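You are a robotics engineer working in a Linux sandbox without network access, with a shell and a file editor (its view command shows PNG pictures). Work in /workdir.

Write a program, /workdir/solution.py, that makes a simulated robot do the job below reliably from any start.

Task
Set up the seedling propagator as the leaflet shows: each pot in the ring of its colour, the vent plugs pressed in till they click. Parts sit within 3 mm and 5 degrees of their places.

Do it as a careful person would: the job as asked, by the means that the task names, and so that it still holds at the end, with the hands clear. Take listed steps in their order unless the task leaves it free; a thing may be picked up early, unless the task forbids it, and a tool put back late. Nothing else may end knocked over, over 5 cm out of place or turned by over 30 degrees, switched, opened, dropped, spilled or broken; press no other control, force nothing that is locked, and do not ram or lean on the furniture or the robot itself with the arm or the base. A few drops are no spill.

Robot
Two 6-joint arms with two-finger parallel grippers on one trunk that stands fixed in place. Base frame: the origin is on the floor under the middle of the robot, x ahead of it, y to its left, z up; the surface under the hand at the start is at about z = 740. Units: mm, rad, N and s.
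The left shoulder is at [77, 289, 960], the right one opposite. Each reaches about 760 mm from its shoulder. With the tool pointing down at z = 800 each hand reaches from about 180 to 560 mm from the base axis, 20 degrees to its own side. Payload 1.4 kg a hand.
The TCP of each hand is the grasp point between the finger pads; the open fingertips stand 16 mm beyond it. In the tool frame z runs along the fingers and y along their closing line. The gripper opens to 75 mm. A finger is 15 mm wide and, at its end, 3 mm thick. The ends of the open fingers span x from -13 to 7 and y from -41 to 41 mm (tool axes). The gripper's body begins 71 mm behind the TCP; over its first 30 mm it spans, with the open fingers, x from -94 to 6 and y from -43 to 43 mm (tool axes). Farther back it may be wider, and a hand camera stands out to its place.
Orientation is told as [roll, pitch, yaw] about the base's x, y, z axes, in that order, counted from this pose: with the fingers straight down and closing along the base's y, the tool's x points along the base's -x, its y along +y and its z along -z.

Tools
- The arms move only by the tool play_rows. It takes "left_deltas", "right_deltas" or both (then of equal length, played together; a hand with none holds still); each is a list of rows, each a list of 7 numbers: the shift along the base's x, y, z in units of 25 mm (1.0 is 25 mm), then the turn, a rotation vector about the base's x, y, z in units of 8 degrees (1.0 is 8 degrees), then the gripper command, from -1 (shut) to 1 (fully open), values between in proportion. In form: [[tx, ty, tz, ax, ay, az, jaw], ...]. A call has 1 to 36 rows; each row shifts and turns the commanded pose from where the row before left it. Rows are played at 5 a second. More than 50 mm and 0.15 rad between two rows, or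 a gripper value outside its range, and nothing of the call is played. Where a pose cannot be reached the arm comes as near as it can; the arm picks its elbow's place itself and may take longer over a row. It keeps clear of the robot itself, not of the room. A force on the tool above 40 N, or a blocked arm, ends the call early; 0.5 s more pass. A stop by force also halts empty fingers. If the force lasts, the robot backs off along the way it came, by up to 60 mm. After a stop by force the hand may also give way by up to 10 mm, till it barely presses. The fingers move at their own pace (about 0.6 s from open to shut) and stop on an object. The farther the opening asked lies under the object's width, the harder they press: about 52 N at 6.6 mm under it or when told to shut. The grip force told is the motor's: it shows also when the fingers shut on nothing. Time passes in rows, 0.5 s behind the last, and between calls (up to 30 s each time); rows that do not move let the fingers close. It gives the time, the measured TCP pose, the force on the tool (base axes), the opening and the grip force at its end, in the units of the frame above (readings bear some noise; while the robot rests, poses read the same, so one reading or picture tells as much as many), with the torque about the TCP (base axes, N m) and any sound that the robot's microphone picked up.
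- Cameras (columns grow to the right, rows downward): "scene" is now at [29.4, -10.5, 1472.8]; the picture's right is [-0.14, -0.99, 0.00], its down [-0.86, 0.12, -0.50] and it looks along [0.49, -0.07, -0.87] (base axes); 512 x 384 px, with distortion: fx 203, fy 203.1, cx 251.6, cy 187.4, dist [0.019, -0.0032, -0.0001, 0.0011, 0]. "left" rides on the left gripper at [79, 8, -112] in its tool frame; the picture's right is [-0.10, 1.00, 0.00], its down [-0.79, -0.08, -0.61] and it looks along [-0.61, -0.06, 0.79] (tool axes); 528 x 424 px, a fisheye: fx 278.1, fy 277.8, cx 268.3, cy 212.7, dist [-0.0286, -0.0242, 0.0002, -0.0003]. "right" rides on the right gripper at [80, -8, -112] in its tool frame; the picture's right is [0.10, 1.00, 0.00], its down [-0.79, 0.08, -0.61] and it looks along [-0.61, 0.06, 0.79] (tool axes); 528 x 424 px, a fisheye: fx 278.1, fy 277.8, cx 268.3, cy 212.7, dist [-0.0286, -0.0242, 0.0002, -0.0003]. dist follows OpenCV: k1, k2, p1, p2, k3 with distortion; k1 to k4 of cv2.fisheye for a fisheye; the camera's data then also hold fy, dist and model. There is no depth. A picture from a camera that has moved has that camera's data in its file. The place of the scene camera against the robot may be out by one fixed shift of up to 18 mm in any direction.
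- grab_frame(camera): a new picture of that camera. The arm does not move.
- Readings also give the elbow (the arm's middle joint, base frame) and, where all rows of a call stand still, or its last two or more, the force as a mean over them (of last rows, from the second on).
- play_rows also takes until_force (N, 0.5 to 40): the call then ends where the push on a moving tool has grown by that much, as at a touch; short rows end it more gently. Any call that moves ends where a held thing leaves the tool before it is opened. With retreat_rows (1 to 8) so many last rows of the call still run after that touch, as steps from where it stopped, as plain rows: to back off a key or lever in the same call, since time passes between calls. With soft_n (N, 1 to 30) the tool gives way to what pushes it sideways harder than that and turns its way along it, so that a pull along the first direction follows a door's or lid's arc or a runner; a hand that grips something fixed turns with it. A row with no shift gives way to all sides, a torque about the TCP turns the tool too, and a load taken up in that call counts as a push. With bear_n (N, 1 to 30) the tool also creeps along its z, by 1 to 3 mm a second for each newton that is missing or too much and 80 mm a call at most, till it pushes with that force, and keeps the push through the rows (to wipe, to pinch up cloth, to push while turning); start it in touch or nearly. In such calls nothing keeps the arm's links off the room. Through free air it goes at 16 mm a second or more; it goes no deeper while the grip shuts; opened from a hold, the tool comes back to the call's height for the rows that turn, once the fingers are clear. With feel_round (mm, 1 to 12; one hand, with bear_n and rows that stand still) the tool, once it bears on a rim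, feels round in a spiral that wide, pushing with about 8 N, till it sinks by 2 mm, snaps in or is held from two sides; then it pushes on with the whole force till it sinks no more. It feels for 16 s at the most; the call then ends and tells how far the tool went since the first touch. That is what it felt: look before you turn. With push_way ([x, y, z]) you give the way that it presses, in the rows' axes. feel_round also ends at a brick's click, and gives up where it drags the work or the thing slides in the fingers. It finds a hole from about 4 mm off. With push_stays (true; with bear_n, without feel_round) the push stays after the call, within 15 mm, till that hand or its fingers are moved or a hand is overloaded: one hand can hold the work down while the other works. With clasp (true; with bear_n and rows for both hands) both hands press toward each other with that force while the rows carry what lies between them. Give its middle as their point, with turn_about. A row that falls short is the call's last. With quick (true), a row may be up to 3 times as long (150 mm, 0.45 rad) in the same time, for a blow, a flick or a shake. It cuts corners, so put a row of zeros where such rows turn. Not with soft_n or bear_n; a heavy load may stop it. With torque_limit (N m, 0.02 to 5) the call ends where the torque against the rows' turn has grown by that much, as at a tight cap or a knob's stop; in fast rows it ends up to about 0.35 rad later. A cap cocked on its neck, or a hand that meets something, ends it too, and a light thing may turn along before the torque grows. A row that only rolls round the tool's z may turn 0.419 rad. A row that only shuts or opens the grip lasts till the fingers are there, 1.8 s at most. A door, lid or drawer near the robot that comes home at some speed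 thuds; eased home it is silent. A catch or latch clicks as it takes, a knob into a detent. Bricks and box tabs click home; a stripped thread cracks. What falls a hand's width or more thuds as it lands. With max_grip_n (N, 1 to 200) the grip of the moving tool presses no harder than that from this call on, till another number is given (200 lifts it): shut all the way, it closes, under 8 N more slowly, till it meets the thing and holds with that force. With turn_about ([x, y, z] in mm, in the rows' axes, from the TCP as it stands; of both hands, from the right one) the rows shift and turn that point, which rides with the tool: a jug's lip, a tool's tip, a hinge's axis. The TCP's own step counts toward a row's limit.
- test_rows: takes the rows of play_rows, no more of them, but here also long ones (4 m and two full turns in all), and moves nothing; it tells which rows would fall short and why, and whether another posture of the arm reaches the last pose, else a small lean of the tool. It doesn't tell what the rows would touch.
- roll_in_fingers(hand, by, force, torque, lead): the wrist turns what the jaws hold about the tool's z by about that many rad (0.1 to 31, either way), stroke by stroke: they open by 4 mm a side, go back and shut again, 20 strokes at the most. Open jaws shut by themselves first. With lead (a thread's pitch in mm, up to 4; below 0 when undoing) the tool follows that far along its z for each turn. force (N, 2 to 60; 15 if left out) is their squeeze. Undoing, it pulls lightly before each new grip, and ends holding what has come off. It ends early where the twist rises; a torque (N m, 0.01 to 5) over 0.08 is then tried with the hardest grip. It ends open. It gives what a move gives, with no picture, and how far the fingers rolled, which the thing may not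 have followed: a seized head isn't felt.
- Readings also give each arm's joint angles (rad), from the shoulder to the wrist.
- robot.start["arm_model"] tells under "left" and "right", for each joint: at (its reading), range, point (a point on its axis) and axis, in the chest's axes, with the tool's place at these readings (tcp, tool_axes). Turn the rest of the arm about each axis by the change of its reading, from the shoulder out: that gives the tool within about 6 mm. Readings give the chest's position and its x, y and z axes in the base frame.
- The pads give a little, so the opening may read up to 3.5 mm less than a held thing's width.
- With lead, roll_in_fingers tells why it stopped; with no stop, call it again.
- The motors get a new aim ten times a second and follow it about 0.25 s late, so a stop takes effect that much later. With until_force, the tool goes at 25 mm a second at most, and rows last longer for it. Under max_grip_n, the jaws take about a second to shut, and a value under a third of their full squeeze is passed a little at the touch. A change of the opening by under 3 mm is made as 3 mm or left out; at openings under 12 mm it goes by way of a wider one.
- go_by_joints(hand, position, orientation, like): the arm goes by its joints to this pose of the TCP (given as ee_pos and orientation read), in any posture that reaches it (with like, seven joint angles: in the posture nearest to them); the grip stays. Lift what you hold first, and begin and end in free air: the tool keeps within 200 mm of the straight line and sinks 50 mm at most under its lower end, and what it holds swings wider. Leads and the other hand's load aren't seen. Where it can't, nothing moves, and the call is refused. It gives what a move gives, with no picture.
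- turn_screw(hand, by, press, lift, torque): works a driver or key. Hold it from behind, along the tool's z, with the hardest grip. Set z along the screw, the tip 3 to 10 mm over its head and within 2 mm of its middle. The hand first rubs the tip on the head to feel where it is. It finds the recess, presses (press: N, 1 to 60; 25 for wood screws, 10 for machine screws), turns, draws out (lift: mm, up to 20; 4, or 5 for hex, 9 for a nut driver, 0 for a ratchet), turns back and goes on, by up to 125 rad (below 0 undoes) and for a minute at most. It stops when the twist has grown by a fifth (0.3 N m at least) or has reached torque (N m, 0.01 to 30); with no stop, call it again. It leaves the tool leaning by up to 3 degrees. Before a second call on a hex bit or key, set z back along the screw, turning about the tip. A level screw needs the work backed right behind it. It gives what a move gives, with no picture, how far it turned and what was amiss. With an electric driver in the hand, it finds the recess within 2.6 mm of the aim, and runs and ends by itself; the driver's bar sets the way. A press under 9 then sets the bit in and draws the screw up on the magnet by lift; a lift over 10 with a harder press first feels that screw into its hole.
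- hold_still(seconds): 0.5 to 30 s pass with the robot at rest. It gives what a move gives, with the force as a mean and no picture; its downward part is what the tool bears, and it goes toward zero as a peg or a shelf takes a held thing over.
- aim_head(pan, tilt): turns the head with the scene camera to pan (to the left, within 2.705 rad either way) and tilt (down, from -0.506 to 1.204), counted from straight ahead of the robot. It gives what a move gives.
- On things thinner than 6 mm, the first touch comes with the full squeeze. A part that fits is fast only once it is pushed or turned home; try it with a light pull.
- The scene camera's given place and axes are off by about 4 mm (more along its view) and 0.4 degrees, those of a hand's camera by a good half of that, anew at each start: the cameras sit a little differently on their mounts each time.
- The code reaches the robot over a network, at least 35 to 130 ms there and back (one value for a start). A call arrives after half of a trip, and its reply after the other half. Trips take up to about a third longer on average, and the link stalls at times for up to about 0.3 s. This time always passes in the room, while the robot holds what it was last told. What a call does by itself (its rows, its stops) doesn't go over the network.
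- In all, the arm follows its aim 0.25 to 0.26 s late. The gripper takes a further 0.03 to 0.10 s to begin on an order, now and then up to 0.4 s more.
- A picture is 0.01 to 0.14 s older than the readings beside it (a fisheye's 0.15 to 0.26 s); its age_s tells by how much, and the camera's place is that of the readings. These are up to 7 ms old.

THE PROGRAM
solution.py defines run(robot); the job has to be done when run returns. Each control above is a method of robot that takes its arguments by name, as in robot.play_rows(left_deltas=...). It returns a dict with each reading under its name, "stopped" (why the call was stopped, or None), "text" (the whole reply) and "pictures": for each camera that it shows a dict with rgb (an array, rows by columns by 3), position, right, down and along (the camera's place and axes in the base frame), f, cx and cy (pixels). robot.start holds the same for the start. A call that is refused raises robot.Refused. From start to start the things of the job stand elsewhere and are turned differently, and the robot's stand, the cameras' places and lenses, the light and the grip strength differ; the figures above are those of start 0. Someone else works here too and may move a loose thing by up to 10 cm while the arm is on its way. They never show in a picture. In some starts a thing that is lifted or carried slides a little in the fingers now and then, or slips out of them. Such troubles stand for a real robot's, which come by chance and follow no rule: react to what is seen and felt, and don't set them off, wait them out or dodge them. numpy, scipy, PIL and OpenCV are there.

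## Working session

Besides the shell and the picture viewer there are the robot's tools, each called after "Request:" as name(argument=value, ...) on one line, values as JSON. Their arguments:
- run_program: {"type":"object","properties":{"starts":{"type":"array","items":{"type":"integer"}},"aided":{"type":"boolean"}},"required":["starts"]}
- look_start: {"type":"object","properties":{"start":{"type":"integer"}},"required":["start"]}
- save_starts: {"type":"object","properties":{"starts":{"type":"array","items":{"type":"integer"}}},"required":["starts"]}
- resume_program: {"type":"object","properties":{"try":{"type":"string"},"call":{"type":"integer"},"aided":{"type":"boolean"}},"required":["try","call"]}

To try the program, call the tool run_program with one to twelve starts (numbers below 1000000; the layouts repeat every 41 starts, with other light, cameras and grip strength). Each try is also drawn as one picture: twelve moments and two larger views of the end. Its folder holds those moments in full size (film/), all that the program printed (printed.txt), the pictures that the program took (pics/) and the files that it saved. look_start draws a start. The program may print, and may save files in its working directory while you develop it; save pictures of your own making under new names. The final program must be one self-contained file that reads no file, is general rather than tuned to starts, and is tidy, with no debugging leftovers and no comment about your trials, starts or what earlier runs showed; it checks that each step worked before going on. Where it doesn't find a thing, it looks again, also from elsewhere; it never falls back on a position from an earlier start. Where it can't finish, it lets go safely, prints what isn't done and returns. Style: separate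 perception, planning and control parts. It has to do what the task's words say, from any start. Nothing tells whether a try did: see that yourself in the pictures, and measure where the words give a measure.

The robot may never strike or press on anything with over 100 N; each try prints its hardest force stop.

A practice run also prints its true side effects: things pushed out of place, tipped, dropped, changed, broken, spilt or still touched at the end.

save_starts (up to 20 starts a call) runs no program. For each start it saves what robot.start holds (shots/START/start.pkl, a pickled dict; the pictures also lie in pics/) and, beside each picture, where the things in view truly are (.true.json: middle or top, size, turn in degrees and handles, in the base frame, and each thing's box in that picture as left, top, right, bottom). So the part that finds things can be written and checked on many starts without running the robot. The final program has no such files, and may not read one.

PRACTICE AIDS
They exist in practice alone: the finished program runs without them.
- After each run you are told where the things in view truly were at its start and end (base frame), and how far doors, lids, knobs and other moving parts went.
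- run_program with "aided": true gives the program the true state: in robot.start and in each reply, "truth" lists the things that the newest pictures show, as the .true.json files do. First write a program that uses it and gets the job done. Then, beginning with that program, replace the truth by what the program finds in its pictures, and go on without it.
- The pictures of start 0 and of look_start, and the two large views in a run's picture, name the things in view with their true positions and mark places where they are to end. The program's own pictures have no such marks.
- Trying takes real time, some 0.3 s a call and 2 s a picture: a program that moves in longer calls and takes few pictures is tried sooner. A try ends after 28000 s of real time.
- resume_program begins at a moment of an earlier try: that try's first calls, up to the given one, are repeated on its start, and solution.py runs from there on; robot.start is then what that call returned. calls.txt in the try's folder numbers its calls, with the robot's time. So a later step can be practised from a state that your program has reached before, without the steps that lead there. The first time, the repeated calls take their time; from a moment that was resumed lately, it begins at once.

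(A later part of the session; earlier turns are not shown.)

```bash
cd /workdir && cat src/b_models.py
```

```text
class Grip:
    """A way to hold a part: where, along which line and how hard the fingers close, and how low their tips go."""

    def __init__(self, place, azimuth, width, low, top, squeeze=200):
        self.place, self.azimuth, self.width, self.low, self.squeeze = place, azimuth, width, low, squeeze
        self.depth = top - low

    def opening(self, gap):
        return min(round(self.width + gap), 75)

    def tool(self, tilt):
        """The tool's pose in the part's frame, leaning by the tilt about the closing line."""
        axes = about_z(self.azimuth - np.pi / 2) @ about_y(-tilt) @ FINGERS_DOWN
        height = self.low + 7 * (np.cos(tilt) + abs(np.sin(tilt)))
        return make_pose(np.r_[self.place, height] - axes @ PAD_MIDDLE, axes)


class Kind:
    """The shape of a part. Its frame has the origin in the middle of its foot, x along its length and z up."""

    def __init__(self, name, solids, marks=(), grips=(), is_round=False, bulk=None, veil=None):
        self.name, self.solids, self.marks, self.grips, self.is_round = name, solids, marks, grips, is_round
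        self.bulk, self.veil = bulk or solids, veil
        self.vertices = np.vstack([solid.vertices for solid in solids])
        self.hull = box(*np.c_[self.vertices.min(0), self.vertices.max(0)])
        self.half, self.height = self.vertices[:, :2].max(0), self.vertices[:, 2].max()
        self.turns = np.array([make_pose(axes=about_z(a * DEG)) for a in range(0, 360, 15 if is_round else 180)])

    def sole(self, margin):
        """Points all over the part's footprint, widened by a margin."""
        xs, ys = (np.linspace(-half, half, int(half / 9) + 2) for half in self.half + margin)
        return np.array(list(itertools.product(xs, ys, [0])))

    def edges(self, eye, spacing):
        """The edge points that the part does not hide itself: places, directions, outward ways and colours."""
        found = []
        for solid in (solid for solid in self.solids if solid.colour):
            points, ways = along_line(solid.outline(eye), eye, spacing)
            outward = unit(np.cross(ways, points - eye))
            outward *= np.sign(((points - solid.centre) * outward).sum(1))[:, None]
            beside, keep = points + 0.8 * outward, np.ones(len(points), bool)
            for other in (other for other in self.solids if other is not solid):
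                if other.colour == solid.colour:
                    keep &= ~other.blocks(eye, eye + 3 * (beside - eye), 0)
                elif not other.clear and not solid.clear:
                    keep &= ~other.blocks(eye, beside, 0)
            found.append((points[keep], ways[keep], outward[keep], np.full(keep.sum(), COLOURS.index(solid.colour))))
        for mark in (mark for mark in self.marks if mark.shows_from(eye)):
            points, ways = along_line(mark.corners, eye, spacing)
            outward = np.cross(ways, UP)
            keep = mark.only * (unit(eye - points) * outward).sum(1) >= 0.08 * abs(mark.only)
            for other in (other for other in self.solids if not other.clear):
                keep &= ~other.blocks(eye, points + 3.5 * unit(eye - points), 0.3)
            outward = outward if mark.inside else -outward
            found.append((points[keep], ways[keep], outward[keep], np.full(keep.sum(), COLOURS.index(mark.colour))))
        return [np.concatenate(column) for column in zip(*found)]


def bevelled_box(half_x, half_y, low, high, bevel, colour, clear=False):
    rings = [rectangle(half_x - dx, half_y - dy, z) for z in (low, high - bevel) for dx, dy in ((bevel, 0), (0, bevel))]
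    return Solid(np.vstack([*rings, rectangle(half_x - bevel, half_y - bevel, high)]), colour, clear)


def make_tray():
    solids, grips = [bevelled_box(101, 66, 0, RIM, 1.6, "green", clear=True)], []
    for side in (1, -1):
        for inner_x, inner_y, top in ((97.8, 63, RIM - 0.3), (91, 55.8, LEDGE)):
            solids += [box((side * inner_x, side * 100), (-65, 65), (0, top)),
                       box((-100, 100), (side * inner_y, side * 65), (0, top))]
        grips += [Grip((side * 96, 0), 0, 10, 12, RIM), Grip((0, side * 61), np.pi / 2, 10, 12, RIM)]
    steps = [(97.8, 63, RIM, False), (97.8, 63, LEDGE, True), (91, 55.8, LEDGE, False), (91, 55.8, TRAY_FLOOR, True)]
    marks = [Mark(rectangle(x, y, z), "light", inside, -1, 300) for x, y, z, inside in steps]
    return Kind("tray", solids, marks, grips, bulk=solids[1:])


def make_rack():
    solids, grips = [box((-89.6, 89.6), (-54.55, 54.55), (PLATE - 1, PLATE), "pale")], []
    for side in (1, -1):
        solids += [box((-3.5, 3.5), (side * 26, side * 52), (PLATE, 44))]
        solids += [box((x - 4, x + 4), (side * 46, side * 53), (0, PLATE - 1)) for x in (-84, 84)]
        grips += [Grip((0, side * 39), 0, 7, 28, 44), Grip((0, side * 39), np.pi / 2, 26, 28, 44)]
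    marks = [Mark(circle(11.75, PLATE), "light", False, 1)]
    for colour, centre in RINGS.items():
        marks += [Mark(circle(24.5, PLATE + 0.2, centre), colour, True),
                  Mark(circle(19.25, PLATE + 0.2, centre), colour, False, 1)]
    return Kind("rack", solids, marks, grips)


def make_dome():
    shell = Solid(np.vstack([rectangle(95.1, 59.6, 0), rectangle(95.1, 59.6, 10.5), rectangle(87.4, 52.8, ROOF + 0.6)]),
                  "pale", clear=True)
    marks = [Mark(rectangle(95.1, 59.6, 10.5), "light", True, -1), Mark(rectangle(93.8, 59.1, 10.5), "light", False, 1)]
    for x in VENTS:
        marks += [Mark(circle(14, ROOF, (x, 0)), "green", True), Mark(circle(9.55, ROOF, (x, 0)), "green", False)]
    return Kind("dome", [shell, bevelled_box(6.5, 23.55, ROOF + 0.6, 100, 1.2, "green")], marks,
                [Grip((0, 0), 0, 13, 84, 100), Grip((0, 0), np.pi / 2, 47, 84, 100)], veil=shell)


def make_pot(colour):
    shade = "pale" if colour == "white" else colour
    solids = [lathe([(15.4, 0), (19.1, 33.6)], shade), lathe([(21, 33.6), (21, 43.3)], shade),
              lathe([(3, 43.3), (15, 56), (12, 68)], count=10)]
    marks = [Mark(circle(18.9, 43.3), "light", False, 1, 260)]
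    return Kind(colour + " pot", solids, marks, [Grip((0, 0), 0, 42, 31, 45, 25)], True)


def make_tube():
    solids = [lathe([(9.6, 0), (10.88, 1.2), (10.88, 43.7), (10.55, 44)], "dark")]
    return Kind("tube", solids, [Mark(circle(7.3, 42.5), "dark", True, -1)], [Grip((0, 0), 0, 22, 30, 44, 30)], True)


def make_float():
    solids = [lathe([(6.4, 0), (6.77, 0.6), (6.77, 30.1), (3.1, 31.1)], "coral"), lathe([(3.1, 31), (3.1, 50)], "coral"),
              lathe([(3.1, 49.5), (5.83, 51.8), (5.83, 65.3), (5.1, 66)], "coral")]
    return Kind("float", solids, [], [Grip((0, 0), 0, 12, 52, 66, 30)], True)


def make_plug():
    solids = [lathe([(13.8, STUB - 0.3), (13.8, 18.5), (12.3, 20)], "red"), lathe([(9, 0), (9, STUB)], count=12)]
    marks = [Mark(circle(9.6, 20), "dark", True, within=210), Mark(circle(7.9, 20), "dark", False, within=210)]
    return Kind("plug", solids, marks, [Grip((0, 0), 0, 28, 10, 20)], True)


def make_deck():
    return Kind("deck", [box((-100, DECK_FRONT), (-455, 455), (DECK_TOP - 20, DECK_TOP))])


class OpenFingers:
    """The outline of the open fingers, as the hand's own camera sees it."""
    name, solids = "fingers", ()
    OUTLINE = np.array([[-46.9, 1.95, -32.8], [-7.05, 0, 13.9], [7.9, 0, 14.1], [6.6, 3.04, 12], [6.1, 7.72, -12.1],
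                        [7.3, 22.65, -51.3]])

    def __init__(self, opening):
        self.outlines = [(self.OUTLINE + [0, opening / 2, 0]) * [1, side, 1] for side in (1, -1)]

    def edges(self, eye, spacing):
        found = []
        for outline, k in itertools.product(self.outlines, (0, 3, 4)):
            points = np.linspace(outline[k], outline[k + 1], 32)[3:-3]
            ways = np.tile(unit(outline[k + 1] - outline[k]), (len(points), 1))
            outward = unit(np.cross(ways, points - eye))
            outward *= np.sign(outward[:, 1] * outline[0, 1])[:, None] * (1 if k else -1)
            found.append((points, ways, outward, np.full(len(points), COLOURS.index("dark"))))
        return [np.concatenate(column) for column in zip(*found)]


# Level cuts through a finger: z, the ends in x, and the thickness.
FINGER_CUTS = np.array([[15, -7, 8, 3], [-12, -29, 7, 8], [-51, -62, 7, 23], [-70, -80, 7, 24]], float)


@functools.lru_cache(maxsize=None)
def hand_kind(opening):
    """The fingers and the gripper's body in the tool's frame."""
    solids = [box((-94, 8), (-60, 60), (-101, -68))]
    for side, cuts in itertools.product((1, -1), (FINGER_CUTS[:2], FINGER_CUTS[1:])):
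        solids.append(Solid([(x, side * (opening / 2 + y), z) for z, *xs, thick in cuts for x in xs for y in (0, thick)]))
    return Kind("hand", solids)


@functools.lru_cache(maxsize=None)
def hand_points(opening):
    """Points on the fingers, and on the body, the wrist and the camera with some room around, in the tool's frame."""
    points = []
    for z in (15, 11, 6, 0, -8, -18, -30, -45, -60):
        back, front, thick = (np.interp(-z, -FINGER_CUTS[:, 0], FINGER_CUTS[:, k]) for k in (1, 2, 3))
        points += [(x, side * (opening / 2 + y), z) for x in np.linspace(back, front, 3) for y in (0, thick)
                   for side in (1, -1)]
    points += itertools.product(np.linspace(-100, 12, 5), np.linspace(-60, 60, 6), [-66])
    points += itertools.product([-100, 12], np.linspace(-60, 60, 6), [-105])
    points += itertools.product([5], [-30, 0, 30], [-140, -180, -220, -260])
    points += [(87 + x, y, z - 122) for x, z, _ in circle(25, 0, count=8) for y in (-28, 0, 28)]
    return np.array(points, float)


class Arm:
    """The kinematics of one arm."""
    LIMITS = np.array([[-2.583, 3.019], [-1.536, 2.059], [0.35, 3.054], [-1.536, 1.536], [0.035, 3.107], [-2.059, 2.059]])
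    STIFFNESS = 1000 * np.array([80.0, 80, 80, 10, 10, 10])
    SHOULDER, UPPER, FORE, WRIST, TOOL = 20, 264, np.array([245, 0, 60]), 74, np.array([44, 0, 166.3])
    FLANGE = np.array([[0, 0, 1], [0, 1, 0], [-1, 0, 0]], float)

    def __init__(self, side):
        self.side, self.sign = side, 1 if side == "left" else -1
        self.base = np.array([60.0, 300 * self.sign, 960])

    def chain(self, joints):
        """The tool's pose, and the twist that each joint gives it (velocity at the origin, then the axis)."""
        ways = np.array([[0, 0, -self.sign], [0, 1, 0], [0, 1, 0], [0, 1, 0], [0, 0, self.sign], [-self.sign, 0, 0]])
        links = [[self.SHOULDER, 0, 0], [0, 0, self.UPPER], self.FORE, [self.WRIST, 0, 0], [0, 0, 0],
                 self.FLANGE @ self.TOOL]
        point, axes, points, lines = self.base, np.eye(3), [], []
        for angle, way, link in zip(joints - np.array([0, 0, 1, 0, 1, 0]) * np.pi / 2, ways, links):
            points.append(point)
            lines.append(axes @ way)
            axes = axes @ turn(angle * way)
            point = point + axes @ link
        return make_pose(point, axes @ self.FLANGE), np.c_[np.cross(points, lines), lines].T

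    def forward(self, joints):
        return self.chain(joints)[0]

    def jacobian(self, joints, point):
        """How a point that rides with the tool shifts, and how the tool turns, with each joint."""
        twists = self.chain(joints)[1]
        return np.vstack([twists[:3] + np.cross(twists[3:].T, point).T, twists[3:]])

    def inverse(self, poses):
        """The joints for one or many poses of the tool; the arm is stretched where a pose is out of reach."""
        axes = poses[..., :3, :3]
        x, y, z = np.moveaxis(poses[..., :3, 3] - axes @ self.TOOL - self.base, -1, 0)
        yaw = np.arctan2(y, x)
        cos, sin, flange = np.cos(yaw)[..., None], np.sin(yaw)[..., None], axes @ self.FLANGE.T
        ahead, aside = cos * flange[..., 0, :] + sin * flange[..., 1, :], cos * flange[..., 1, :] - sin * flange[..., 0, :]
        pitch = np.arctan2(-flange[..., 2, 0], ahead[..., 0])
        out, up = np.hypot(x, y) - self.SHOULDER - self.WRIST * np.cos(pitch), z + self.WRIST * np.sin(pitch)
        fore = length(self.FORE)
        bend = np.arccos(np.clip((out ** 2 + up ** 2 - self.UPPER ** 2 - fore ** 2) / (2 * self.UPPER * fore), -1, 0.989))
        shoulder = np.arctan2(out, up) - np.arctan2(fore * np.sin(bend), self.UPPER + fore * np.cos(bend))
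        elbow = bend + np.arctan2(self.FORE[2], self.FORE[0])
        return np.stack([-self.sign * yaw, shoulder, elbow, pitch - shoulder - elbow + np.pi / 2,
                         np.pi / 2 + self.sign * np.arcsin(np.clip(aside[..., 0], -1, 1)),
                         -self.sign * np.arctan2(-aside[..., 2], aside[..., 1])], -1)

    def margin(self, joints):
        """How far the joints are from the nearest limit; the stretched arm counts as one."""
        return np.minimum(joints - self.LIMITS[:, 0], self.LIMITS[:, 1] - joints).min(-1)

    def within(self, joints):
        return np.clip(joints, self.LIMITS[:, 0] + 0.04, self.LIMITS[:, 1] - 0.04)
```

```bash
cd /workdir && sed -n 1,330p src/c_percep.py
```

```text
# ======================================================================================================================
# Perception
# ======================================================================================================================

WOOD_CHROMA = np.array([0.13, -0.17])
# For the first six COLOURS, seen from the wood's chroma: hue (degrees), its half width, least and full strength.
HUES = [(192, 27, 0.14, 0.36), (135, 25, 0.27, 0.45), (277, 20, 0.12, 0.35), (326, 24, 0.10, 0.30),
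        (339, 17, 0.20, 0.50), (4, 15, 0.18, 0.45)]
# Through the dome only these colours show, as a faint tint.
VEILED = [COLOURS.index(colour) for colour in ("blue", "yellow", "orange", "coral")]
TINTS = np.array([[np.cos(hue * DEG), np.sin(hue * DEG)] for hue, *_ in HUES]) / 0.14


def spread(level=0.0, upright=0.0, tilt=0.0, yaw=0.0):
    """Standard deviations of a pose: in x and y, in z, and (in degrees) about x and y and about z."""
    return np.array([level, level, upright, tilt * DEG, tilt * DEG, yaw * DEG])


# How a part may lie off in the fingers (in the tool's axes) when they have just closed, and how it may slide there.
IN_HAND = np.array([0.8, 0.5, 0.8, 0.6 * DEG, 1.5 * DEG, 0.6 * DEG])
SLIDING = np.array([0.7, 0.1, 0.7, 0.2 * DEG, 1.2 * DEG, 0.2 * DEG])


class View:
    """A picture of a hand's fisheye camera, with one map for each colour that the parts have."""

    def __init__(self, picture, camera):
        self.rgb = picture["rgb"].astype(np.float32)
        self.size = np.array(self.rgb.shape[1::-1])
        self.focal = np.array([picture["f"], picture["fy"]])
        self.middle = np.array([picture["cx"], picture["cy"]])
        self.dist = np.r_[1, picture["dist"]]
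        self.chroma, light = self._against_wood(camera)
        self.maps = self._colour_maps(self.chroma, light)

    def pixels(self, local):
        """The pixels of points given in the camera's own frame."""
        radius = np.hypot(local[..., 0], local[..., 1]) + 1e-9
        angle = np.minimum(np.arctan2(radius, local[..., 2]), 1.4)
        bent = angle * np.polyval(self.dist[::-1], angle ** 2)
        return local[..., :2] * (bent / radius)[..., None] * self.focal + self.middle

    def shows(self, pixels):
        return ((pixels > 4) & (pixels < self.size - 5)).all(-1) & (length(pixels - self.middle) < 0.93 * self.focal[0])

    @staticmethod
    def sample(image, pixels):
        """An image's values at a two-dimensional array of pixels."""
        return cv2.remap(image, pixels.astype(np.float32), None, cv2.INTER_LINEAR, borderMode=cv2.BORDER_REPLICATE)

    def lookup(self, pixels, colours, veiled):
        """How much of its own colour each pixel has."""
        column, row = np.moveaxis(np.clip(np.rint(pixels), 0, self.size - 1).astype(int), -1, 0)
        values = self.maps[row, column, colours]
        if veiled.any():
            values = np.where(veiled, (self.chroma[row, column] * TINTS[colours * veiled]).sum(-1), values)
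        return values

    def _against_wood(self, camera):
        """Chroma and brightness, counted from those of the table's wood to be rid of the camera's colour cast."""
        logs = np.log(cv2.GaussianBlur(self.rgb, (0, 0), 0.7) + 12)
        chroma, light = logs[..., [0, 2]] - logs[..., 1:2], logs.mean(-1)
        table = np.moveaxis(np.mgrid[200:760:8, -560:480:8, TABLE:TABLE + 1], 0, -1)[:, :, 0]
        spots = self.pixels(carry(inverse(camera), table))
        tones, lights = (self.sample(image, spots)[self.shows(spots)] for image in (chroma, light))
        wood, level = WOOD_CHROMA, np.median(light)
        for reach in (0.15, 0.1, 0.07):
            alike = (length(tones - wood) < reach) & (lights > 4.1)
            if alike.sum() > 20:
                wood, level = np.median(tones[alike], 0), np.median(lights[alike])
        return chroma - wood.astype(np.float32), light - np.float32(level)

    @staticmethod
    def _colour_maps(away, light):
        hue, strength = np.arctan2(away[..., 1], away[..., 0]) / np.float32(DEG), length(away)
        maps = [ramp(strength, low, high) * ramp(np.abs((hue - middle + 180) % 360 - 180), width + 6, width - 6)
                for middle, width, low, high in HUES]
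        neutral = ramp(away @ np.float32([-0.6, 0.8]), 0.03, 0.15) * ramp(length(away + WOOD_CHROMA), 0.28, 0.16)
        pale = neutral * ramp(light, -0.75, -0.45)
        return np.stack([*maps, pale, 0.6 * pale + light, light / 0.6, -light / 0.6], -1).astype(np.float32)


class HeadView(View):
    """A picture of the head's camera, which has an ordinary lens."""

    def pixels(self, local):
        flat = np.clip(local[..., :2] / np.maximum(local[..., 2:], 1), -1.7, 1.7)
        return flat * np.polyval(self.dist[2::-1], (flat ** 2).sum(-1))[..., None] * self.focal + self.middle

    def shows(self, pixels):
        return ((pixels > 1) & (pixels < self.size - 2)).all(-1)


def camera_pose(picture):
    axes = np.array([picture["right"], picture["down"], picture["along"]], float).T
    return make_pose(picture["position"], turn(turn_vector(axes)))


def find_leaflets(picture):
    """The poses of the leaflets' feet, from the paper's lower and side edges in a picture of the head's camera."""
    camera = camera_pose(picture)
    view = HeadView(picture, camera)
    paper = cv2.GaussianBlur(np.clip(view.maps[..., COLOURS.index("white")], 0, 1), (0, 0), 0.6)
    probes = []
    for inset in (7, -12):
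        edge = [(inset, y) for y in np.linspace(-195, 195, 14)]
        edge += [(up, side * (LEAFLET_HALF - inset)) for up in np.linspace(20, 140, 7) for side in (1, -1)]
        probes += [(up * np.sin(LEAFLET_LEAN), y, up * np.cos(LEAFLET_LEAN)) for up, y in edge]
    feet = np.moveaxis(np.mgrid[500:960:6, -700:900:8, TABLE:TABLE + 1], 0, -1).reshape(-1, 1, 3)
    yaws, scores = np.arange(-12, 13, 2) * DEG, []
    for yaw in yaws:
        values = view.sample(paper, view.pixels(carry(inverse(camera), feet + probes @ about_z(yaw).T)))
        inside, outside = np.split(values, 2, axis=1)
        scores.append((inside - outside).mean(1))
    best, found = np.max(scores, 0), []
    while best.max() > 0.42:
        k = np.argmax(best)
        found.append(make_pose(feet[k, 0], about_z(yaws[np.argmax(np.array(scores)[:, k])])))
        print('leaflet', found[-1][:2, 3], best[k])  # dbg
        best[np.abs(feet[:, 0, 1] - feet[k, 0, 1]) < 2 * LEAFLET_HALF] = 0
    return found


class Frame:
    """A pose relative to a parent frame, or to the base if it has none."""

    def __init__(self, parent=None, pose=np.eye(4)):
        self.parent, self.pose = parent, pose

    @property
    def world(self):
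        return self.parent.world @ self.pose if self.parent else self.pose

    def lineage(self):
        return [self] + (self.parent.lineage() if self.parent else [])

    def move_by(self, step):
        self.pose = nudged(self.pose, step)

    def twists(self):
        """The twist in the base frame that each of the six numbers of a step gives."""
        axes = self.parent.world[:3, :3] if self.parent else np.eye(3)
        return np.block([[axes, np.cross(self.world[:3, 3], axes.T).T], [np.zeros((3, 3)), axes]])


class Thing(Frame):
    def __init__(self, kind, parent=None, pose=np.eye(4)):
        super().__init__(parent, pose)
        self.kind = kind

    @property
    def middle(self):
        return carry(self.world, self.kind.hull.centre)


class Posture(Frame):
    """The tool's pose as the joints' readings give it, with offsets for the sag that the motors do not see."""

    def __init__(self, arm, parent):
        super().__init__(parent)
        self.arm, self.joints, self.offsets = arm, np.zeros(6), np.zeros(6)

    def read(self, joints):
        self.joints = joints
        self.pose, self._twists = self.arm.chain(joints + self.offsets)

    def move_by(self, step):
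        self.offsets = self.offsets + step
        self.read(self.joints)

    def twists(self):
        return self._twists


class Belief:
    """The frames whose poses are estimated, with the covariance of their errors (a Kalman filter's state)."""

    def __init__(self):
        self.frames, self.covariance = [], np.zeros((0, 0))

    def slot(self, frame):
        return slice(6 * self.frames.index(frame), 6 * self.frames.index(frame) + 6)

    def reset(self, frame, deviations, keep=0.0):
        """Forgets the frame's error, or all but a part of it, and gives it these deviations anew."""
        if frame not in self.frames:
            self.frames.append(frame)
            self.covariance = np.pad(self.covariance, (0, 6))
        self.covariance[self.slot(frame)] *= keep
        self.covariance[:, self.slot(frame)] *= keep
        self.loosen(frame, np.maximum(deviations, spread(0.02, 0.02, 0.005, 0.005)) * np.sqrt(1 - keep ** 2))

    def loosen(self, frame, deviations, pivot=None):
        """Adds doubt to a frame's pose; it turns about its origin or about a pivot, given in its parent's frame."""
        steps = np.diag(deviations)
        if pivot is not None:
            steps[:3] += np.cross(steps[3:].T, frame.pose[:3, 3] - pivot).T
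        self.covariance[self.slot(frame), self.slot(frame)] += steps @ steps.T

    def slopes(self, frame, points, ways):
        """How points that ride on a frame shift along the given ways, for a step of each estimated frame."""
        wrenches, slopes = np.c_[ways, np.cross(points, ways)], np.zeros((len(points), len(self.covariance)))
        for link in (link for link in frame.lineage() if link in self.frames):
            slopes[:, self.slot(link)] = wrenches @ link.twists()
        return slopes

    def pin(self, frame, deviation):
        """Takes in that the frame's origin is where it is thought to be, within this deviation."""
        slopes = self.slopes(frame, np.tile(frame.world[:3, 3], (3, 1)), np.eye(3))
        shared = slopes @ self.covariance
        self.covariance -= shared.T @ np.linalg.solve(shared @ slopes.T + deviation ** 2 * np.eye(3), shared)


class Track:
    """What one picture shows of one thing: how many edge points, which part of all, and how well they match."""

    def __init__(self, thing):
        self.thing, self.count, self.seen, self.match, self.fill = thing, 0, 0.0, 0.0, 0.0

    def choose_edges(self, view, camera, screens):
        """Picks the thing's edge points that the screens do not hide; gives their number."""
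        own, eye = self.thing.world, camera[:3, 3]
        edges = self.thing.kind.edges(carry(inverse(own), eye), 0.011)
        world = carry(own, edges[0])
        keep, veiled = view.shows(view.pixels(carry(inverse(camera), world))), np.zeros(len(world), bool)
        world += 2.5 * unit(eye - world)
        for other in screens:
            back = inverse(other.world)
            start, ends = carry(back, eye), carry(back, world)
            if other is not self.thing and keep.any() and other.kind.hull.blocks(start, ends, 2).any():
                for solid in (solid for solid in other.kind.solids if not solid.clear):
                    keep &= ~solid.blocks(start, ends, 1.0)
                if other.kind.veil:
                    veiled |= other.kind.veil.blocks(start, ends, 0)
        keep &= ~veiled | np.isin(edges[3], VEILED)
        self.points, self.ways, self.outward, self.colours, self.veiled = (array[keep] for array in (*edges, veiled))
        self.count, self.seen = int(keep.sum()), (keep & ~veiled).sum() / max(len(keep), 1)
        return self.count

    @property
    def good(self):
        return self.count >= 10 and self.match >= 0.42

    @property
    def absent(self):
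        return self.in_view > 0.7 and self.match < 0.3

    @property
    def quality(self):
        return self.match * ramp(self.fill, 0.15, 0.6)

    @property
    def evidence(self):
        return self.count * (self.match - 0.35)

    @property
    def in_view(self):
        return np.sqrt(ramp(self.count, 8, 24 if self.thing.kind.is_round else 150) * ramp(self.seen, 0.1, 0.8))


class Fit:
    """Updates a belief from one picture, by fitting the things' outlines to the edges in it."""

    def __init__(self, view, camera, belief, things, screens):
        self.view, self.camera, self.belief, self.screens = view, camera, belief, screens
        self.tracks = {thing: Track(thing) for thing in things}
        self.prior = np.linalg.inv(belief.covariance)
        self.normal, self.drift = self.prior, np.zeros(len(self.prior))

    def run(self):
        """Fits all things, then fits again without those that the picture does not bear out."""
        tracks = self._settle(list(self.tracks.values()), (6, 4, 3, 2), search=True)
        self._settle([track for track in tracks if track.good], (2, 1.5))
        self.belief.covariance = np.linalg.inv(self.normal)
        return self.tracks

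    def _settle(self, tracks, reaches, search=False):
        for k, reach in enumerate(reaches):
            if k % 2 == 0:
                tracks = [track for track in tracks if track.choose_edges(self.view, self.camera.world, self.screens) >= 10]
            for track in tracks:
                self._find_edges(track, reach, self._best_shift(track) if search and k == 0 else 0)
            for scale in (reach, reach / 2, reach / 3):
                self._improve(tracks, scale)
        return tracks

    def _draw(self, track):
        """The pixels of the edge points, and the normals there, which point away from the colour."""
        to_camera = inverse(self.camera.world) @ track.thing.world
        pixels, ahead, out = (self.view.pixels(carry(to_camera, track.points + 0.05 * way))
                              for way in (0, track.ways, track.outward))
        normals = unit(ahead - pixels)[:, ::-1] * [1, -1]
        track.normals = normals * np.where(((out - pixels) * normals).sum(1) < 0, -1, 1)[:, None]
        track.found = pixels
        return pixels, track.normals

    def _best_shift(self, track):
        """The shift in the picture, within the belief's doubt, at which the outline meets its colours best."""
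        pixels, normals = self._draw(track)
        slopes = self._misses(track)[1][::4]
        reach = min(3.5 * np.sqrt(((slopes @ self.belief.covariance) * slopes).sum(1).max()), 40)
        if reach < 3:
            return 0
        stride = max(1, len(pixels) // 90)
        pixels, normals, *colours = (array[::stride] for array in (pixels, normals, track.colours, track.veiled))
        shifts = 2.0 * np.array(list(itertools.product(range(-int(reach / 2), int(reach / 2) + 1), repeat=2)))
        spots = pixels + shifts[:, None]
        fall = self.view.lookup(spots - 2 * normals, *colours) - self.view.lookup(spots + 2 * normals, *colours)
        return shifts[np.argmax(np.clip(fall, -0.3, 0.6).mean(1) * (1 - 0.25 * (length(shifts) / reach) ** 2))]

    def _find_edges(self, track, reach, shift):
        """Searches across each edge point for the end of its colour, then for the steepest change beside that."""
        pixels, normals = self._draw(track)
        steps = np.arange(-reach - 3, reach + 3.1, 0.5)
        lines = [(pixels + shift + k * normals[:, ::-1] * [1, -1])[:, None] + steps[:, None] * normals[:, None]
                 for k in (-1, 0, 1)]
        colour = sum(self.view.lookup(line, track.colours[:, None], track.veiled[:, None]) for line in lines) / 3
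        rgb = sum(self.view.sample(self.view.rgb, line) for line in lines) / 3
        fall = -6.4 * ndimage.gaussian_filter1d(colour, 1.5, order=1, mode="nearest")
        steep = length(ndimage.gaussian_filter1d(rgb, 1.2, axis=1, order=1, mode="nearest"))
        rows = np.arange(len(pixels))
        best = np.argmax((fall * np.exp(-0.5 * (steps / reach) ** 2))[:, 6:-6], 1) + 6
        strength = ramp(fall[rows, best], 0.05, 0.3)
        for _ in range(3):
            best += np.argmax([steep[rows, best + k] for k in (-1, 0, 1)], 0) - 1
        before, peak, after = (steep[rows, best + k] for k in (-1, 0, 1))
        offset = steps[best] + 0.25 * np.clip((before - after) / np.minimum(before - 2 * peak + after, -1e-6), -1, 1)
        track.found = pixels + shift + offset[:, None] * normals
```

```bash
cd /workdir && sed -n 331,700p src/c_percep.py
```

```text
        track.weights = strength * ramp(peak, 0.7, 2.5) * (peak >= np.maximum(before, after))
        filled = np.clip(colour[:, 1:len(steps) // 2].max(1), 0, 1)
        track.fill = np.average(filled, weights=1.001 - (track.colours == COLOURS.index("light")))

    def _misses(self, track):
        """How far each edge point lies from its edge (pixels), and how that changes with the belief's frames."""
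        points = carry(track.thing.world, track.points)
        moved = carry(inverse(self.camera.world), points + np.vstack([np.zeros(3), 0.01 * np.eye(3)])[:, None])
        across = ((self.view.pixels(moved) - track.found) * track.normals).sum(-1)
        slope = (across[1:] - across[0]).T / 0.01
        return across[0], self.belief.slopes(track.thing, points, slope) - self.belief.slopes(self.camera, points, slope)

    def _improve(self, tracks, scale):
        """One robust Gauss-Newton step. The errors along one outline are alike, so many points count for less each.

        Blur makes a small part look wider or narrower than it is, so its width is not taken to tell its distance.
        """
        self.normal, pull = self.prior.copy(), self.prior @ self.drift
        for track in tracks:
            miss, slopes = self._misses(track)
            trust = track.weights / (1 + (miss / scale) ** 2) / (max(0.45, 0.4 * scale) ** 2 * (1 + track.count / 60))
            swell = trust @ slopes / (trust.sum() + 1 / (0.6 if track.thing.kind.is_round else 0.1) ** 2)
            self.normal += (slopes - swell).T @ (trust[:, None] * slopes)
            pull += (slopes - swell).T @ (trust * miss)
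            track.match = (np.minimum(2 * track.weights, 1) * ramp(np.abs(miss), 1.6, 0.8)).mean()
        step = -np.linalg.solve(self.normal, pull)
        self.drift += step
        for frame in self.belief.frames:
            frame.move_by(step[self.belief.slot(frame)])


def try_pose(shot, thing, deviations, screens):
    """Fits a stand-in for a part from a guessed pose, with the camera held fixed; gives its track."""
    belief = Belief()
    belief.reset(thing, deviations)
    return Fit(shot.view, Frame(pose=shot.camera), belief, [thing], screens).run()[thing]


class Finder:
    """Searches a stretch of the table for parts, in one picture that is laid flat at several heights."""
    CELL, RIM = 3.0, 45

    def __init__(self, shot, area):
        self.shot, self.view = shot, shot.view
        x, y = (np.arange(a - self.RIM * self.CELL, b + self.RIM * self.CELL, self.CELL) for a, b in zip(*area))
        self.cells = np.stack(np.meshgrid(x, y, [TABLE], indexing="ij"), -1)[:, :, 0]
        self.pixels = functools.lru_cache(None)(
            lambda level: self.view.pixels(carry(inverse(shot.camera), self.cells + 6 * level * UP)).astype(np.float32))
        self.flat = functools.lru_cache(None)(self._flat)

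    def _flat(self, level, colour):
        pixels = self.pixels(level)
        image = self.view.sample(np.clip(self.view.maps[..., colour], 0, 1), pixels) * self.view.shows(pixels)
        return cv2.GaussianBlur(image, (0, 0), 0.6)

    @staticmethod
    def _probes(kind, rest):
        """Points just inside and just outside the outline of a part that rests so, with their colours and signs."""
        standing = kind.is_round and lean(rest) < 1
        points, _, outward, colours = kind.edges(carry(inverse(rest), [-280 * standing, 0, 400]), 0.012)
        chosen = np.flatnonzero(colours != COLOURS.index("light"))
        chosen = chosen[::max(1, len(chosen) // 40)]
        inside, outside = (2.5, 6) if kind.is_round else (3, 9)
        probes = np.vstack([points[chosen] - inside * outward[chosen], points[chosen] + outside * outward[chosen]])
        return carry(rest, probes), np.tile(colours[chosen], 2), np.repeat([1, -1], len(chosen)) / len(chosen)

    def guesses(self, kind, rest, count):
        """The poses at which the probes meet their colours best."""
        probes, colours, signs = self._probes(kind, rest)
        rows, columns = np.array(self.cells.shape[:2]) - 2 * self.RIM
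        yaws = np.arange(0, 360, (45 if lean(rest) < 1 else 15) if kind.is_round else 8) * DEG
        scores = np.zeros((len(yaws), rows, columns), np.float32)
        for score, yaw in zip(scores, yaws):
            cells = np.rint(probes @ about_z(yaw).T / [self.CELL, self.CELL, 6]).astype(int) + [self.RIM, self.RIM, 0]
            for (i, j, level), colour, sign in zip(cells, colours, signs):
                score += np.float32(sign) * self.flat(level, colour)[i:i + rows, j:j + columns]
        best = scores.max(0)
        peaks = np.argwhere((best == ndimage.maximum_filter(best, 13)) & (best > 0.2))
        peaks = sorted(peaks, key=lambda peak: -best[tuple(peak)])[:count]
        return [make_pose(self.cells[i + self.RIM, j + self.RIM], about_z(yaws[scores[:, i, j].argmax()]))
                for i, j in peaks]

    def find(self, kind, rest, screens, count=4):
        """Sightings of a kind of part that rests in a given way: how sure each is, and its pose."""
        eye, sightings = self.shot.camera[:3, 3], []
        for guess in self.guesses(kind, rest, count):
            deviations = spread(7, 10, 2, 0 if kind.is_round and lean(rest) < 1 else 6)
            track = try_pose(self.shot, Thing(kind, pose=guess @ rest), deviations, screens)
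            foot = track.thing.pose @ inverse(rest)
            place = eye + (foot[:3, 3] - eye) * (TABLE - eye[2]) / (foot[2, 3] - eye[2])
            sightings.append((track.quality * track.in_view, make_pose(place, about_z(heading(foot))) @ rest))
        return sightings


class Eye:
    """The frames that lead from one arm's readings to its true tool and camera, each with its own kind of error."""
    PLAY = spread(1.3, 1.2, 0.22, 0.2)
    SAG = np.array([0.008, 0.01, 0.018, 0.026, 0.028, 0.04])

    def __init__(self, arm, mount, belief):
        self.arm, self.belief, self.last_joints = arm, belief, None
        self.base = Frame()
        self.posture = Posture(arm, self.base)
        self.flange = Frame(self.posture)
        self.tool = Frame(self.flange)
        self.camera = Frame(self.tool, mount)
        self.posture.read(arm.inverse(make_pose([380, 280 * arm.sign, 900], FINGERS_DOWN)))
        for frame, deviations in ((self.base, spread(7, 5)), (self.posture, self.SAG), (self.flange, spread(7, 5)),
                                  (self.tool, self.PLAY), (self.camera, spread(2.5, 2.5, 0.2, 0.2))):
            belief.reset(frame, deviations)
        belief.pin(self.tool, 3)

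    def move_to(self, joints):
        """Takes the joints' readings at a new picture; the farther they moved, the less of the old play holds."""
        moved = 0 if self.last_joints is None else np.abs(joints - self.last_joints).sum()
        keep = 0.9 * np.exp(-moved / 0.4)
        self.posture.read(joints)
        self.tool.pose, self.last_joints = nudged(np.eye(4), keep * step_between(np.eye(4), self.tool.pose)), joints
        self.belief.reset(self.tool, self.PLAY, keep)
        self.belief.loosen(self.posture, np.full(6, 0.0015 * np.sqrt(moved)))

    def joints_for(self, tools):
        """The readings at which the true tool has one or many given poses."""
        poses = inverse(self.base.pose) @ tools @ inverse(self.flange.pose @ self.tool.pose)
        return self.arm.inverse(poses) - self.posture.offsets

    def tool_at(self, joints):
        return self.base.pose @ self.arm.forward(joints + self.posture.offsets) @ self.flange.pose @ self.tool.pose


def squeezed(thing, hold, tool):
    """The pose that a thing takes when the fingers close on it: square to their pads and midway between them."""
    own, across = thing.world, tool[:3, 1]
    line = unit(across - own[:3, 2] * (own[:3, 2] @ across)) if thing.kind.is_round else own[:3, :3] @ hold[:3, 1]
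    pivot = make_pose(carry(own @ hold, PAD_MIDDLE))
    step = np.r_[across * (across @ (tool[:3, 3] - pivot[:3, 3])), turn_between(line, across)]
    return nudged(pivot, step) @ inverse(pivot) @ own


class Shot:
    """A picture with the readings that belong to it."""

    def __init__(self, eye, picture, opening, held):
        self.eye, self.joints, self.opening = eye, eye.posture.joints, opening
        self.tool, self.camera = eye.tool.world, eye.camera.world
        self.view = View(picture, self.camera)
        self.load = [(held.kind, held.pose)] if held else []

    def riders(self, tool):
        """The hand and what it holds, with the tool at a given pose."""
        return [Thing(kind, pose=tool @ pose) for kind, pose in [(hand_kind(round(self.opening)), np.eye(4)), *self.load]]


class Scene:
    """All that is known of the parts and of the hands' true poses."""
    WHOLE_TABLE = np.array([[170, -740], [850, 580]])

    def __init__(self, parts):
        self.belief, self.parts, self.deck = Belief(), parts, Thing(make_deck())
        self.lost, self.doubted = set(parts), set()

    @property
    def things(self):
        """The parts whose places are known."""
        return [part for part in self.parts if self.lost.isdisjoint(part.lineage())]

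    def attach(self, thing, parent, deviations, world=None):
        """Ties a thing to the frame that now carries it (None for the table)."""
        world = thing.world if world is None else world
        thing.parent, thing.pose = parent, inverse(parent.world) @ world if parent else world
        self.belief.reset(thing, deviations)
        self.lost.discard(thing)
        self.doubted.discard(thing)

    def screens(self, shot, subject, tool=None):
        """What may hide a subject in a shot, or would if the shot were taken with the tool at another pose."""
        standing = [thing for thing in self.things if thing is not subject and shot.eye.tool not in thing.lineage()]
        riders = shot.riders(shot.tool if tool is None else tool)
        return [self.deck, *standing, *(riders[:1] if subject.parent is shot.eye.tool else riders)]

    def would_see(self, shot, tool, thing):
        """Which part of a thing's edges a shot would show if it were taken with the tool at another pose."""
        track = Track(thing)
        track.choose_edges(shot.view, tool @ shot.eye.camera.pose, self.screens(shot, thing, tool))
        return track.seen

    def calibrate(self, shot):
        """Finds how the camera sits on the hand, from the outline of the open fingers."""
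        fingers = Thing(OpenFingers(shot.opening), shot.eye.tool)
        Fit(shot.view, shot.eye.camera, self.belief, [fingers], []).run()

    def observe(self, shot):
        """Updates the poses from a shot and notes the things that it misses; gives the track of each thing."""
        shot.eye.move_to(shot.joints)
        things = self.things
        for thing in things:
            self.belief.loosen(thing, spread(0.2, 0, 0, 0 if thing.kind.is_round else 0.05) * (0.4 if thing.parent else 1))
        hand = Thing(hand_kind(round(shot.opening)), shot.eye.tool)
        tracks = Fit(shot.view, shot.eye.camera, self.belief, things, [*things, hand, self.deck]).run()
        shot.tool, shot.camera = shot.eye.tool.world, shot.eye.camera.world
        self.doubted |= {thing for thing in things if tracks[thing].absent}
        self.doubted -= {thing for thing in things if tracks[thing].good and tracks[thing].in_view > 0.5}
        return tracks

    def refit(self, thing, shot, parent, poses, deviations):
        """Tries other poses for a thing, in a parent's frame, and takes one that the shot bears out much better."""
        frame, screens = Frame(pose=parent.world), self.screens(shot, thing)
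        poses = [inverse(frame.pose) @ thing.world, *poses]
        tracks = [try_pose(shot, Thing(thing.kind, frame, pose), deviations, screens) for pose in poses]
        best = max(tracks, key=lambda track: track.evidence)
        better = best.good and best.evidence > 1.15 * max(tracks[0].evidence, 0) + 2
        if better:
            self.attach(thing, parent, deviations, best.thing.world)
        return better

    def is_taken(self, kind, pose):
        """Whether a known thing already stands where this one is thought to be."""
        middle = carry(pose, kind.hull.centre)
        return any(other.kind.hull.distance(carry(inverse(other.world), middle)) < 6 for other in self.things)

    def support(self, thing, pose, shots):
        """How well all shots together bear out a small part near this pose, and the pose that they agree on."""
        guess, belief, sure, total = Thing(thing.kind, pose=pose), Belief(), 0, 0.4
        belief.reset(guess, spread(6, 0, 0, 0 if lean(pose) < 1 else 4))
        for shot in sorted(shots, key=lambda shot: length(shot.camera[:3, 3] - pose[:3, 3])):
            belief.loosen(guess, spread(1.2, 0.5))
            track = Fit(shot.view, Frame(pose=shot.camera), belief, [guess], self.screens(shot, thing)).run()[guess]
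            sure, total = sure + track.quality * track.in_view ** 2, total + track.in_view ** 2
        return sure / total, make_pose([*guess.pose[:2, 3], pose[2, 3]], guess.pose[:3, :3])

    def locate(self, thing, finders):
        """Looks for a lost thing all over the finders' shots, and enters it if it is there."""
        kind, sightings = thing.kind, []
        found = [s for finder in finders for s in finder.find(kind, np.eye(4), self.screens(finder.shot, thing))]
        for quality, pose in sorted(found, key=lambda sighting: -sighting[0]):
            is_new = all(length(pose[:2, 3] - other[:2, 3]) > 14 for _, other in sightings)
            if quality > 0.5 and is_new and not self.is_taken(kind, pose):
                sightings.append((quality, pose))
        if kind.is_round:
            sightings = [self.support(thing, pose, [finder.shot for finder in finders]) for _, pose in sightings[:7]]
        quality, pose = max(sightings, key=lambda sighting: sighting[0], default=(0, None))
        if quality > 0.5:
            if kind.name == "tray" and pose[:3, 0] @ thing.world[:3, 0] < 0:
                pose = pose @ kind.turns[1]
            self.attach(thing, None, spread(6) if kind.is_round else spread(25, yaw=4), pose)
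        return quality > 0.5

    def survey(self, shots):
        """Finds the large parts first: they show how the arms sag, which sharpens the search for the small ones."""
        for large in (True, False):
            finders = [Finder(shot, self.WHOLE_TABLE) for shot in shots]
            for thing in (part for part in self.parts if part in self.lost and part.kind.is_round != large):
                if self.locate(thing, finders) and large:
                    for shot in sorted(shots, key=lambda shot: length(shot.camera[:3, 3] - thing.pose[:3, 3])):
                        self.observe(shot)
                    finders = [Finder(shot, self.WHOLE_TABLE) for shot in shots]
            for shot in shots:
                self.observe(shot)
```

```bash
cd /workdir && cat src/d_plan.py
```

```text
# ======================================================================================================================
# Planning
# ======================================================================================================================

HOVER = 45.0
APPROACH_GAP, RELEASE_GAP = 18, 10
TILTS = np.arange(-50, 61, 5) * DEG
RELAY_COST, TRAY_COST = 3.0, 4.0


class Seat:
    """Where a part goes: on which other part (None for the table), and from how high above it is guided in."""

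    def __init__(self, parent, pose, depth=0.0):
        self.parent, self.pose, self.depth = parent, pose, depth

    @property
    def world(self):
        return self.parent.world @ self.pose if self.parent else self.pose

    def miss(self, thing):
        """The step (shift and turn, in the base's axes) from a part to the nearest pose in which it fits the seat."""
        own, seat = thing.world, self.world
        if thing.kind.is_round:
            return np.r_[seat[:3, 3] - own[:3, 3], turn_between(own[:3, 2], seat[:3, 2])]
        return min((step_between(own, seat @ other) for other in thing.kind.turns), key=lambda step: length(step[3:]))

    def gap(self, thing):
        """How high the highest corner of a part's foot is above the seat."""
        return carry(inverse(self.world) @ thing.world, thing.kind.sole(0))[:, 2].max()


class Ground:
    """What stands around the kit: the leaning leaflets, and maybe low things anywhere beside the kit's own area."""
    CELL, CORNER, SHAPE = 2.0, np.array([-100, -900]), (560, 850)

    def __init__(self, things, leaflets):
        kit = np.zeros(self.SHAPE, np.uint8)
        self.draw(kit, self.cells(np.vstack([carry(thing.world, thing.kind.hull.vertices) for thing in things])), 1)
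        self.outside = ndimage.distance_transform_edt(1 - kit) * self.CELL
        heights, places = 22.0 * (self.outside > 45), np.moveaxis(np.indices(self.SHAPE), 0, -1) * self.CELL + self.CORNER
        for leaflet in leaflets:
            behind, aside = np.moveaxis((places - leaflet[:2, 3]) @ leaflet[:2, :2], -1, 0)
            sheet = np.minimum((behind + 18) / np.tan(LEAFLET_LEAN), LEAFLET_HEIGHT)
            heights = np.maximum(heights, sheet * (np.abs(aside) < LEAFLET_HALF + 10))
        self.heights = np.float32(TABLE + heights)

    @classmethod
    def cells(cls, points):
        return np.clip(np.rint((points[..., :2] - cls.CORNER) / cls.CELL), 0, np.array(cls.SHAPE) - 1).astype(np.int32)

    @staticmethod
    def draw(grid, cells, value):
        cv2.fillConvexPoly(grid, cv2.convexHull(cells[:, ::-1].copy()), value)


class Relief:
    """The heights of all that stands on the table, widened by several margins."""
    MARGINS, COSTS = (2, 5, 10, 18), (np.inf, 2.5, 0.6, 0.2)

    def __init__(self, ground, things):
        self.ground, heights = ground, np.zeros(ground.SHAPE, np.float32)
        pieces = [carry(thing.world, solid.vertices) for thing in things for solid in thing.kind.bulk]
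        for piece in sorted(pieces, key=lambda piece: piece[:, 2].max()):
            ground.draw(heights, ground.cells(piece), piece[:, 2].max())
        disks = (length(np.moveaxis(np.mgrid[-9:10, -9:10], 0, -1)) * ground.CELL <= margin for margin in self.MARGINS)
        self.layers = np.stack([cv2.dilate(np.maximum(heights, ground.heights), np.uint8(disk)) for disk in disks], -1)

    def headroom(self, poses, points):
        """For each pose and margin, how far the lowest of the points that ride on the pose is above the relief."""
        world = points @ np.swapaxes(poses[..., :3, :3], -1, -2) + poses[..., None, :3, 3]
        cells = self.ground.cells(world)
        return (world[..., 2:] - self.layers[cells[..., 0], cells[..., 1]]).min(-2)

    def crowding(self, poses, points):
        return np.where(self.headroom(poses, points) < 1.0, self.COSTS, 0).sum(-1)

    def free_spots(self, kind, room):
        """Poses within the kit's own area at which a part can stand with this much room around it."""
        places = np.array(list(itertools.product(range(220, 640, 20), range(-460, 400, 20))))
        yaws = [0] if kind.is_round else np.arange(0, 180, 15) * DEG
        poses = np.array([make_pose([*place, TABLE], about_z(yaw)) for place in places for yaw in yaws])
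        points = kind.sole(room - self.MARGINS[2])
        cells = self.ground.cells(np.einsum("nij,kj->nki", poses[:, :3, :3], points) + poses[:, None, :3, 3])
        inside = self.ground.outside[cells[..., 0], cells[..., 1]].max(1) < room
        return poses[inside & (self.headroom(poses, points)[:, 2] > -1)]


@functools.lru_cache(maxsize=None)
def holds_of(kind):
    """All grips of a part at all tilts at which the hand is clear of the part itself, with the tool's poses."""
    holds = []
    for grip, tilt in itertools.product(kind.grips, TILTS):
        points = carry(grip.tool(tilt), hand_points(grip.opening(APPROACH_GAP)))
        if all(solid.distance(points).min() > 2 for solid in kind.bulk):
            holds.append((grip, grip.tool(tilt)))
    return [grip for grip, _ in holds], np.array([tool for _, tool in holds])


def strain(eye, tools, fine):
    """What poses of the tool cost: little where the arm is at ease and the camera looks down at the work."""
    joints, raised = eye.joints_for(tools), eye.joints_for(make_pose(HOVER * UP) @ tools)
    margin = np.minimum(eye.arm.margin(joints), eye.arm.margin(raised) + 0.03)
    camera = (tools[..., :3, :3] @ unit(eye.camera.pose[:3, 3]))[..., 2]
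    slant = np.arccos(np.clip(camera, -1, 1)) / DEG
    cost = 2.5 * ramp(margin, 0.4, 0.05) ** 2 + 0.15 * (joints[..., 4] - np.pi / 2) ** 2 + 0.04 * joints[..., 5] ** 2
    cost += (1.0 if fine else 0.3) * ((slant - 45) / 21) ** 2 * (1 + ramp(slant, 60, 85))
    return np.where(margin > 0.05, cost, np.inf)


def hold_costs(eye, kind, poses, holds, fine):
    """For poses of a part and holds on it: the tool's poses for each of the part's turns, and their strain."""
    tools = (poses[..., None, :, :] @ kind.turns)[..., None, :, :, :] @ holds[:, None]
    level = np.abs(tools[..., 2, 1]) < 0.15
    return tools, np.where(level, strain(eye, tools, fine), np.inf)


def best_tools(eye, kind, pose, grips, holds, relief, gap, fine):
    """For each hold on a part at one pose: the cost and the tool's pose at the best of the part's turns."""
    tools, costs = hold_costs(eye, kind, pose, holds, fine)
    for grip, tool, cost in zip(grips, tools, costs):
        able = np.isfinite(cost)
        cost[able] += relief.crowding(tool[able], hand_points(grip.opening(gap)))
    return costs.min(1), tools[np.arange(len(holds)), costs.argmin(1)]


class Move:
    """A plan to carry a part to a seat: by which arm and grip, and where the tool takes it (in the part's frame)."""

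    def __init__(self, cost=np.inf, eye=None, grip=None, hold=None, seat=None):
        self.cost, self.eye, self.grip, self.hold, self.seat = cost, eye, grip, hold, seat


class Planner:
    """Chooses arms, grips, free spots and paths for the scene as it is known now."""

    def __init__(self, scene, eyes, leaflets):
        self.scene, self.eyes, self.ground = scene, eyes, Ground(scene.things, leaflets)

    def relief(self, without=None):
        return Relief(self.ground, [thing for thing in self.scene.things if without not in thing.lineage()])

    def _ends(self, kind, pose, relief, gap, fine):
        """The costs and tool poses at one end of a move, for each arm and hold."""
        found = [best_tools(eye, kind, pose, *holds_of(kind), relief, gap, fine) for eye in self.eyes]
        return np.array([costs for costs, _ in found]), np.array([tools for _, tools in found])

    def _move(self, thing, costs, tools, seat):
        arm, k = np.unravel_index(np.argmin(costs), costs.shape)
        return Move(costs[arm, k], self.eyes[arm], holds_of(thing.kind)[0][k], inverse(thing.world) @ tools[arm, k], seat)

    def _strains(self, kind, poses, fine):
        """The least strain for each pose of a part, each arm and each hold."""
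        return np.stack([hold_costs(eye, kind, poses, holds_of(kind)[1], fine)[1].min(-1) for eye in self.eyes], -2)

    def move(self, thing, seat, relay_cost=RELAY_COST):
        """The next move toward a seat: straight there, or to a free spot from which the part is taken anew."""
        kind, relief = thing.kind, self.relief(thing)
        taking, tools = self._ends(kind, thing.world, relief, APPROACH_GAP, False)
        seating = self._ends(kind, seat.world, relief, RELEASE_GAP, True)[0]
        best = self._move(thing, taking + seating, tools, seat)
        if best.cost <= taking.min() + seating.min() + relay_cost:
            return best
        spots = relief.free_spots(kind, 30)
        strains = np.concatenate([self._strains(kind, some, False) for some in np.array_split(spots, len(spots) // 50 + 1)])
        ways = 0.002 * length(spots[:, :3, 3] - thing.world[:3, 3])
        for k in np.argsort((taking + strains).min((1, 2)) + (strains + seating).min((1, 2)) + ways)[:12]:
            between = self._ends(kind, spots[k], relief, APPROACH_GAP, False)[0]
            rest = (between + seating).min() + relay_cost + ways[k]
            move = self._move(thing, taking + between + rest, tools, Seat(None, spots[k]))
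            best = move if move.cost < best.cost else best
        return best

    def tray_move(self, tray, seats):
        """A move of the empty tray to a spot that the arms reach much better, or None if it is well where it is."""
        relief = self.relief(tray)
        spots = np.concatenate([[tray.world], relief.free_spots(tray.kind, 26)])
        totals = np.zeros(len(spots))
        for thing, seat in seats:
            taking = np.minimum(self._ends(thing.kind, thing.world, self.relief(thing), APPROACH_GAP, False)[0], 30)
            poses = np.array_split(spots @ seat, len(spots) // 50 + 1)
            seating = np.minimum(np.concatenate([self._strains(thing.kind, some, True) for some in poses]), 30)
            totals += np.minimum((taking + seating).min((1, 2)), taking.min() + seating.min((1, 2)) + RELAY_COST + 0.5)
        totals += 0.01 * length(spots[:, :3, 3] - spots[0, :3, 3])
        taking, tools = self._ends(tray.kind, tray.world, relief, APPROACH_GAP, False)
        best = Move(totals[0])
        self.totals = totals  # dbg
        for k in np.argsort(totals)[:40]:
            setting = self._ends(tray.kind, spots[k], relief, APPROACH_GAP, False)[0]
            move = self._move(tray, taking + setting + totals[k] + TRAY_COST, tools, Seat(None, spots[k]))
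            best = move if move.cost < best.cost else best
        return best if best.seat else None

    def seating(self, eye, thing, grip, seat):
        """The tool's pose that puts a held part on its seat, or None."""
        hold = inverse(thing.world) @ eye.tool.world
        costs, tools = best_tools(eye, thing.kind, seat.world, [grip], hold[None], self.relief(thing), RELEASE_GAP, True)
        return tools[0] if np.isfinite(costs[0]) else None

    def path(self, eye, start, goal, opening, held=None):
        """Legs of joint waypoints from start to goal: up, across as low as is safe, and down."""
        relief, points = self.relief(held), hand_points(round(opening))
        if held:
            points = np.vstack([points, carry(inverse(eye.tool.world) @ held.world, held.kind.sole(0))])
        ends, tries = [eye.tool_at(start), eye.tool_at(goal)], []
        for height in np.arange(min(end[2, 3] for end in ends), 1060, 12):
            rises = [max(height - end[2, 3], 0) for end in ends]
            up, down = (eye.arm.within(eye.joints_for(np.array([shifted(end, z * UP) for z in np.linspace(0, rise, 8)])))
                        for end, rise in zip(ends, rises))
            across = np.linspace(up[-1], down[-1], 40)
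            room = relief.headroom(np.array([eye.tool_at(joints) for joints in across]), points)[:, -1].min()
            tries.append((min(room, 22), -height, [up, across, down[::-1]]))
            if room > 22:
                break
        return max(tries, key=lambda entry: entry[:2])[2]
```

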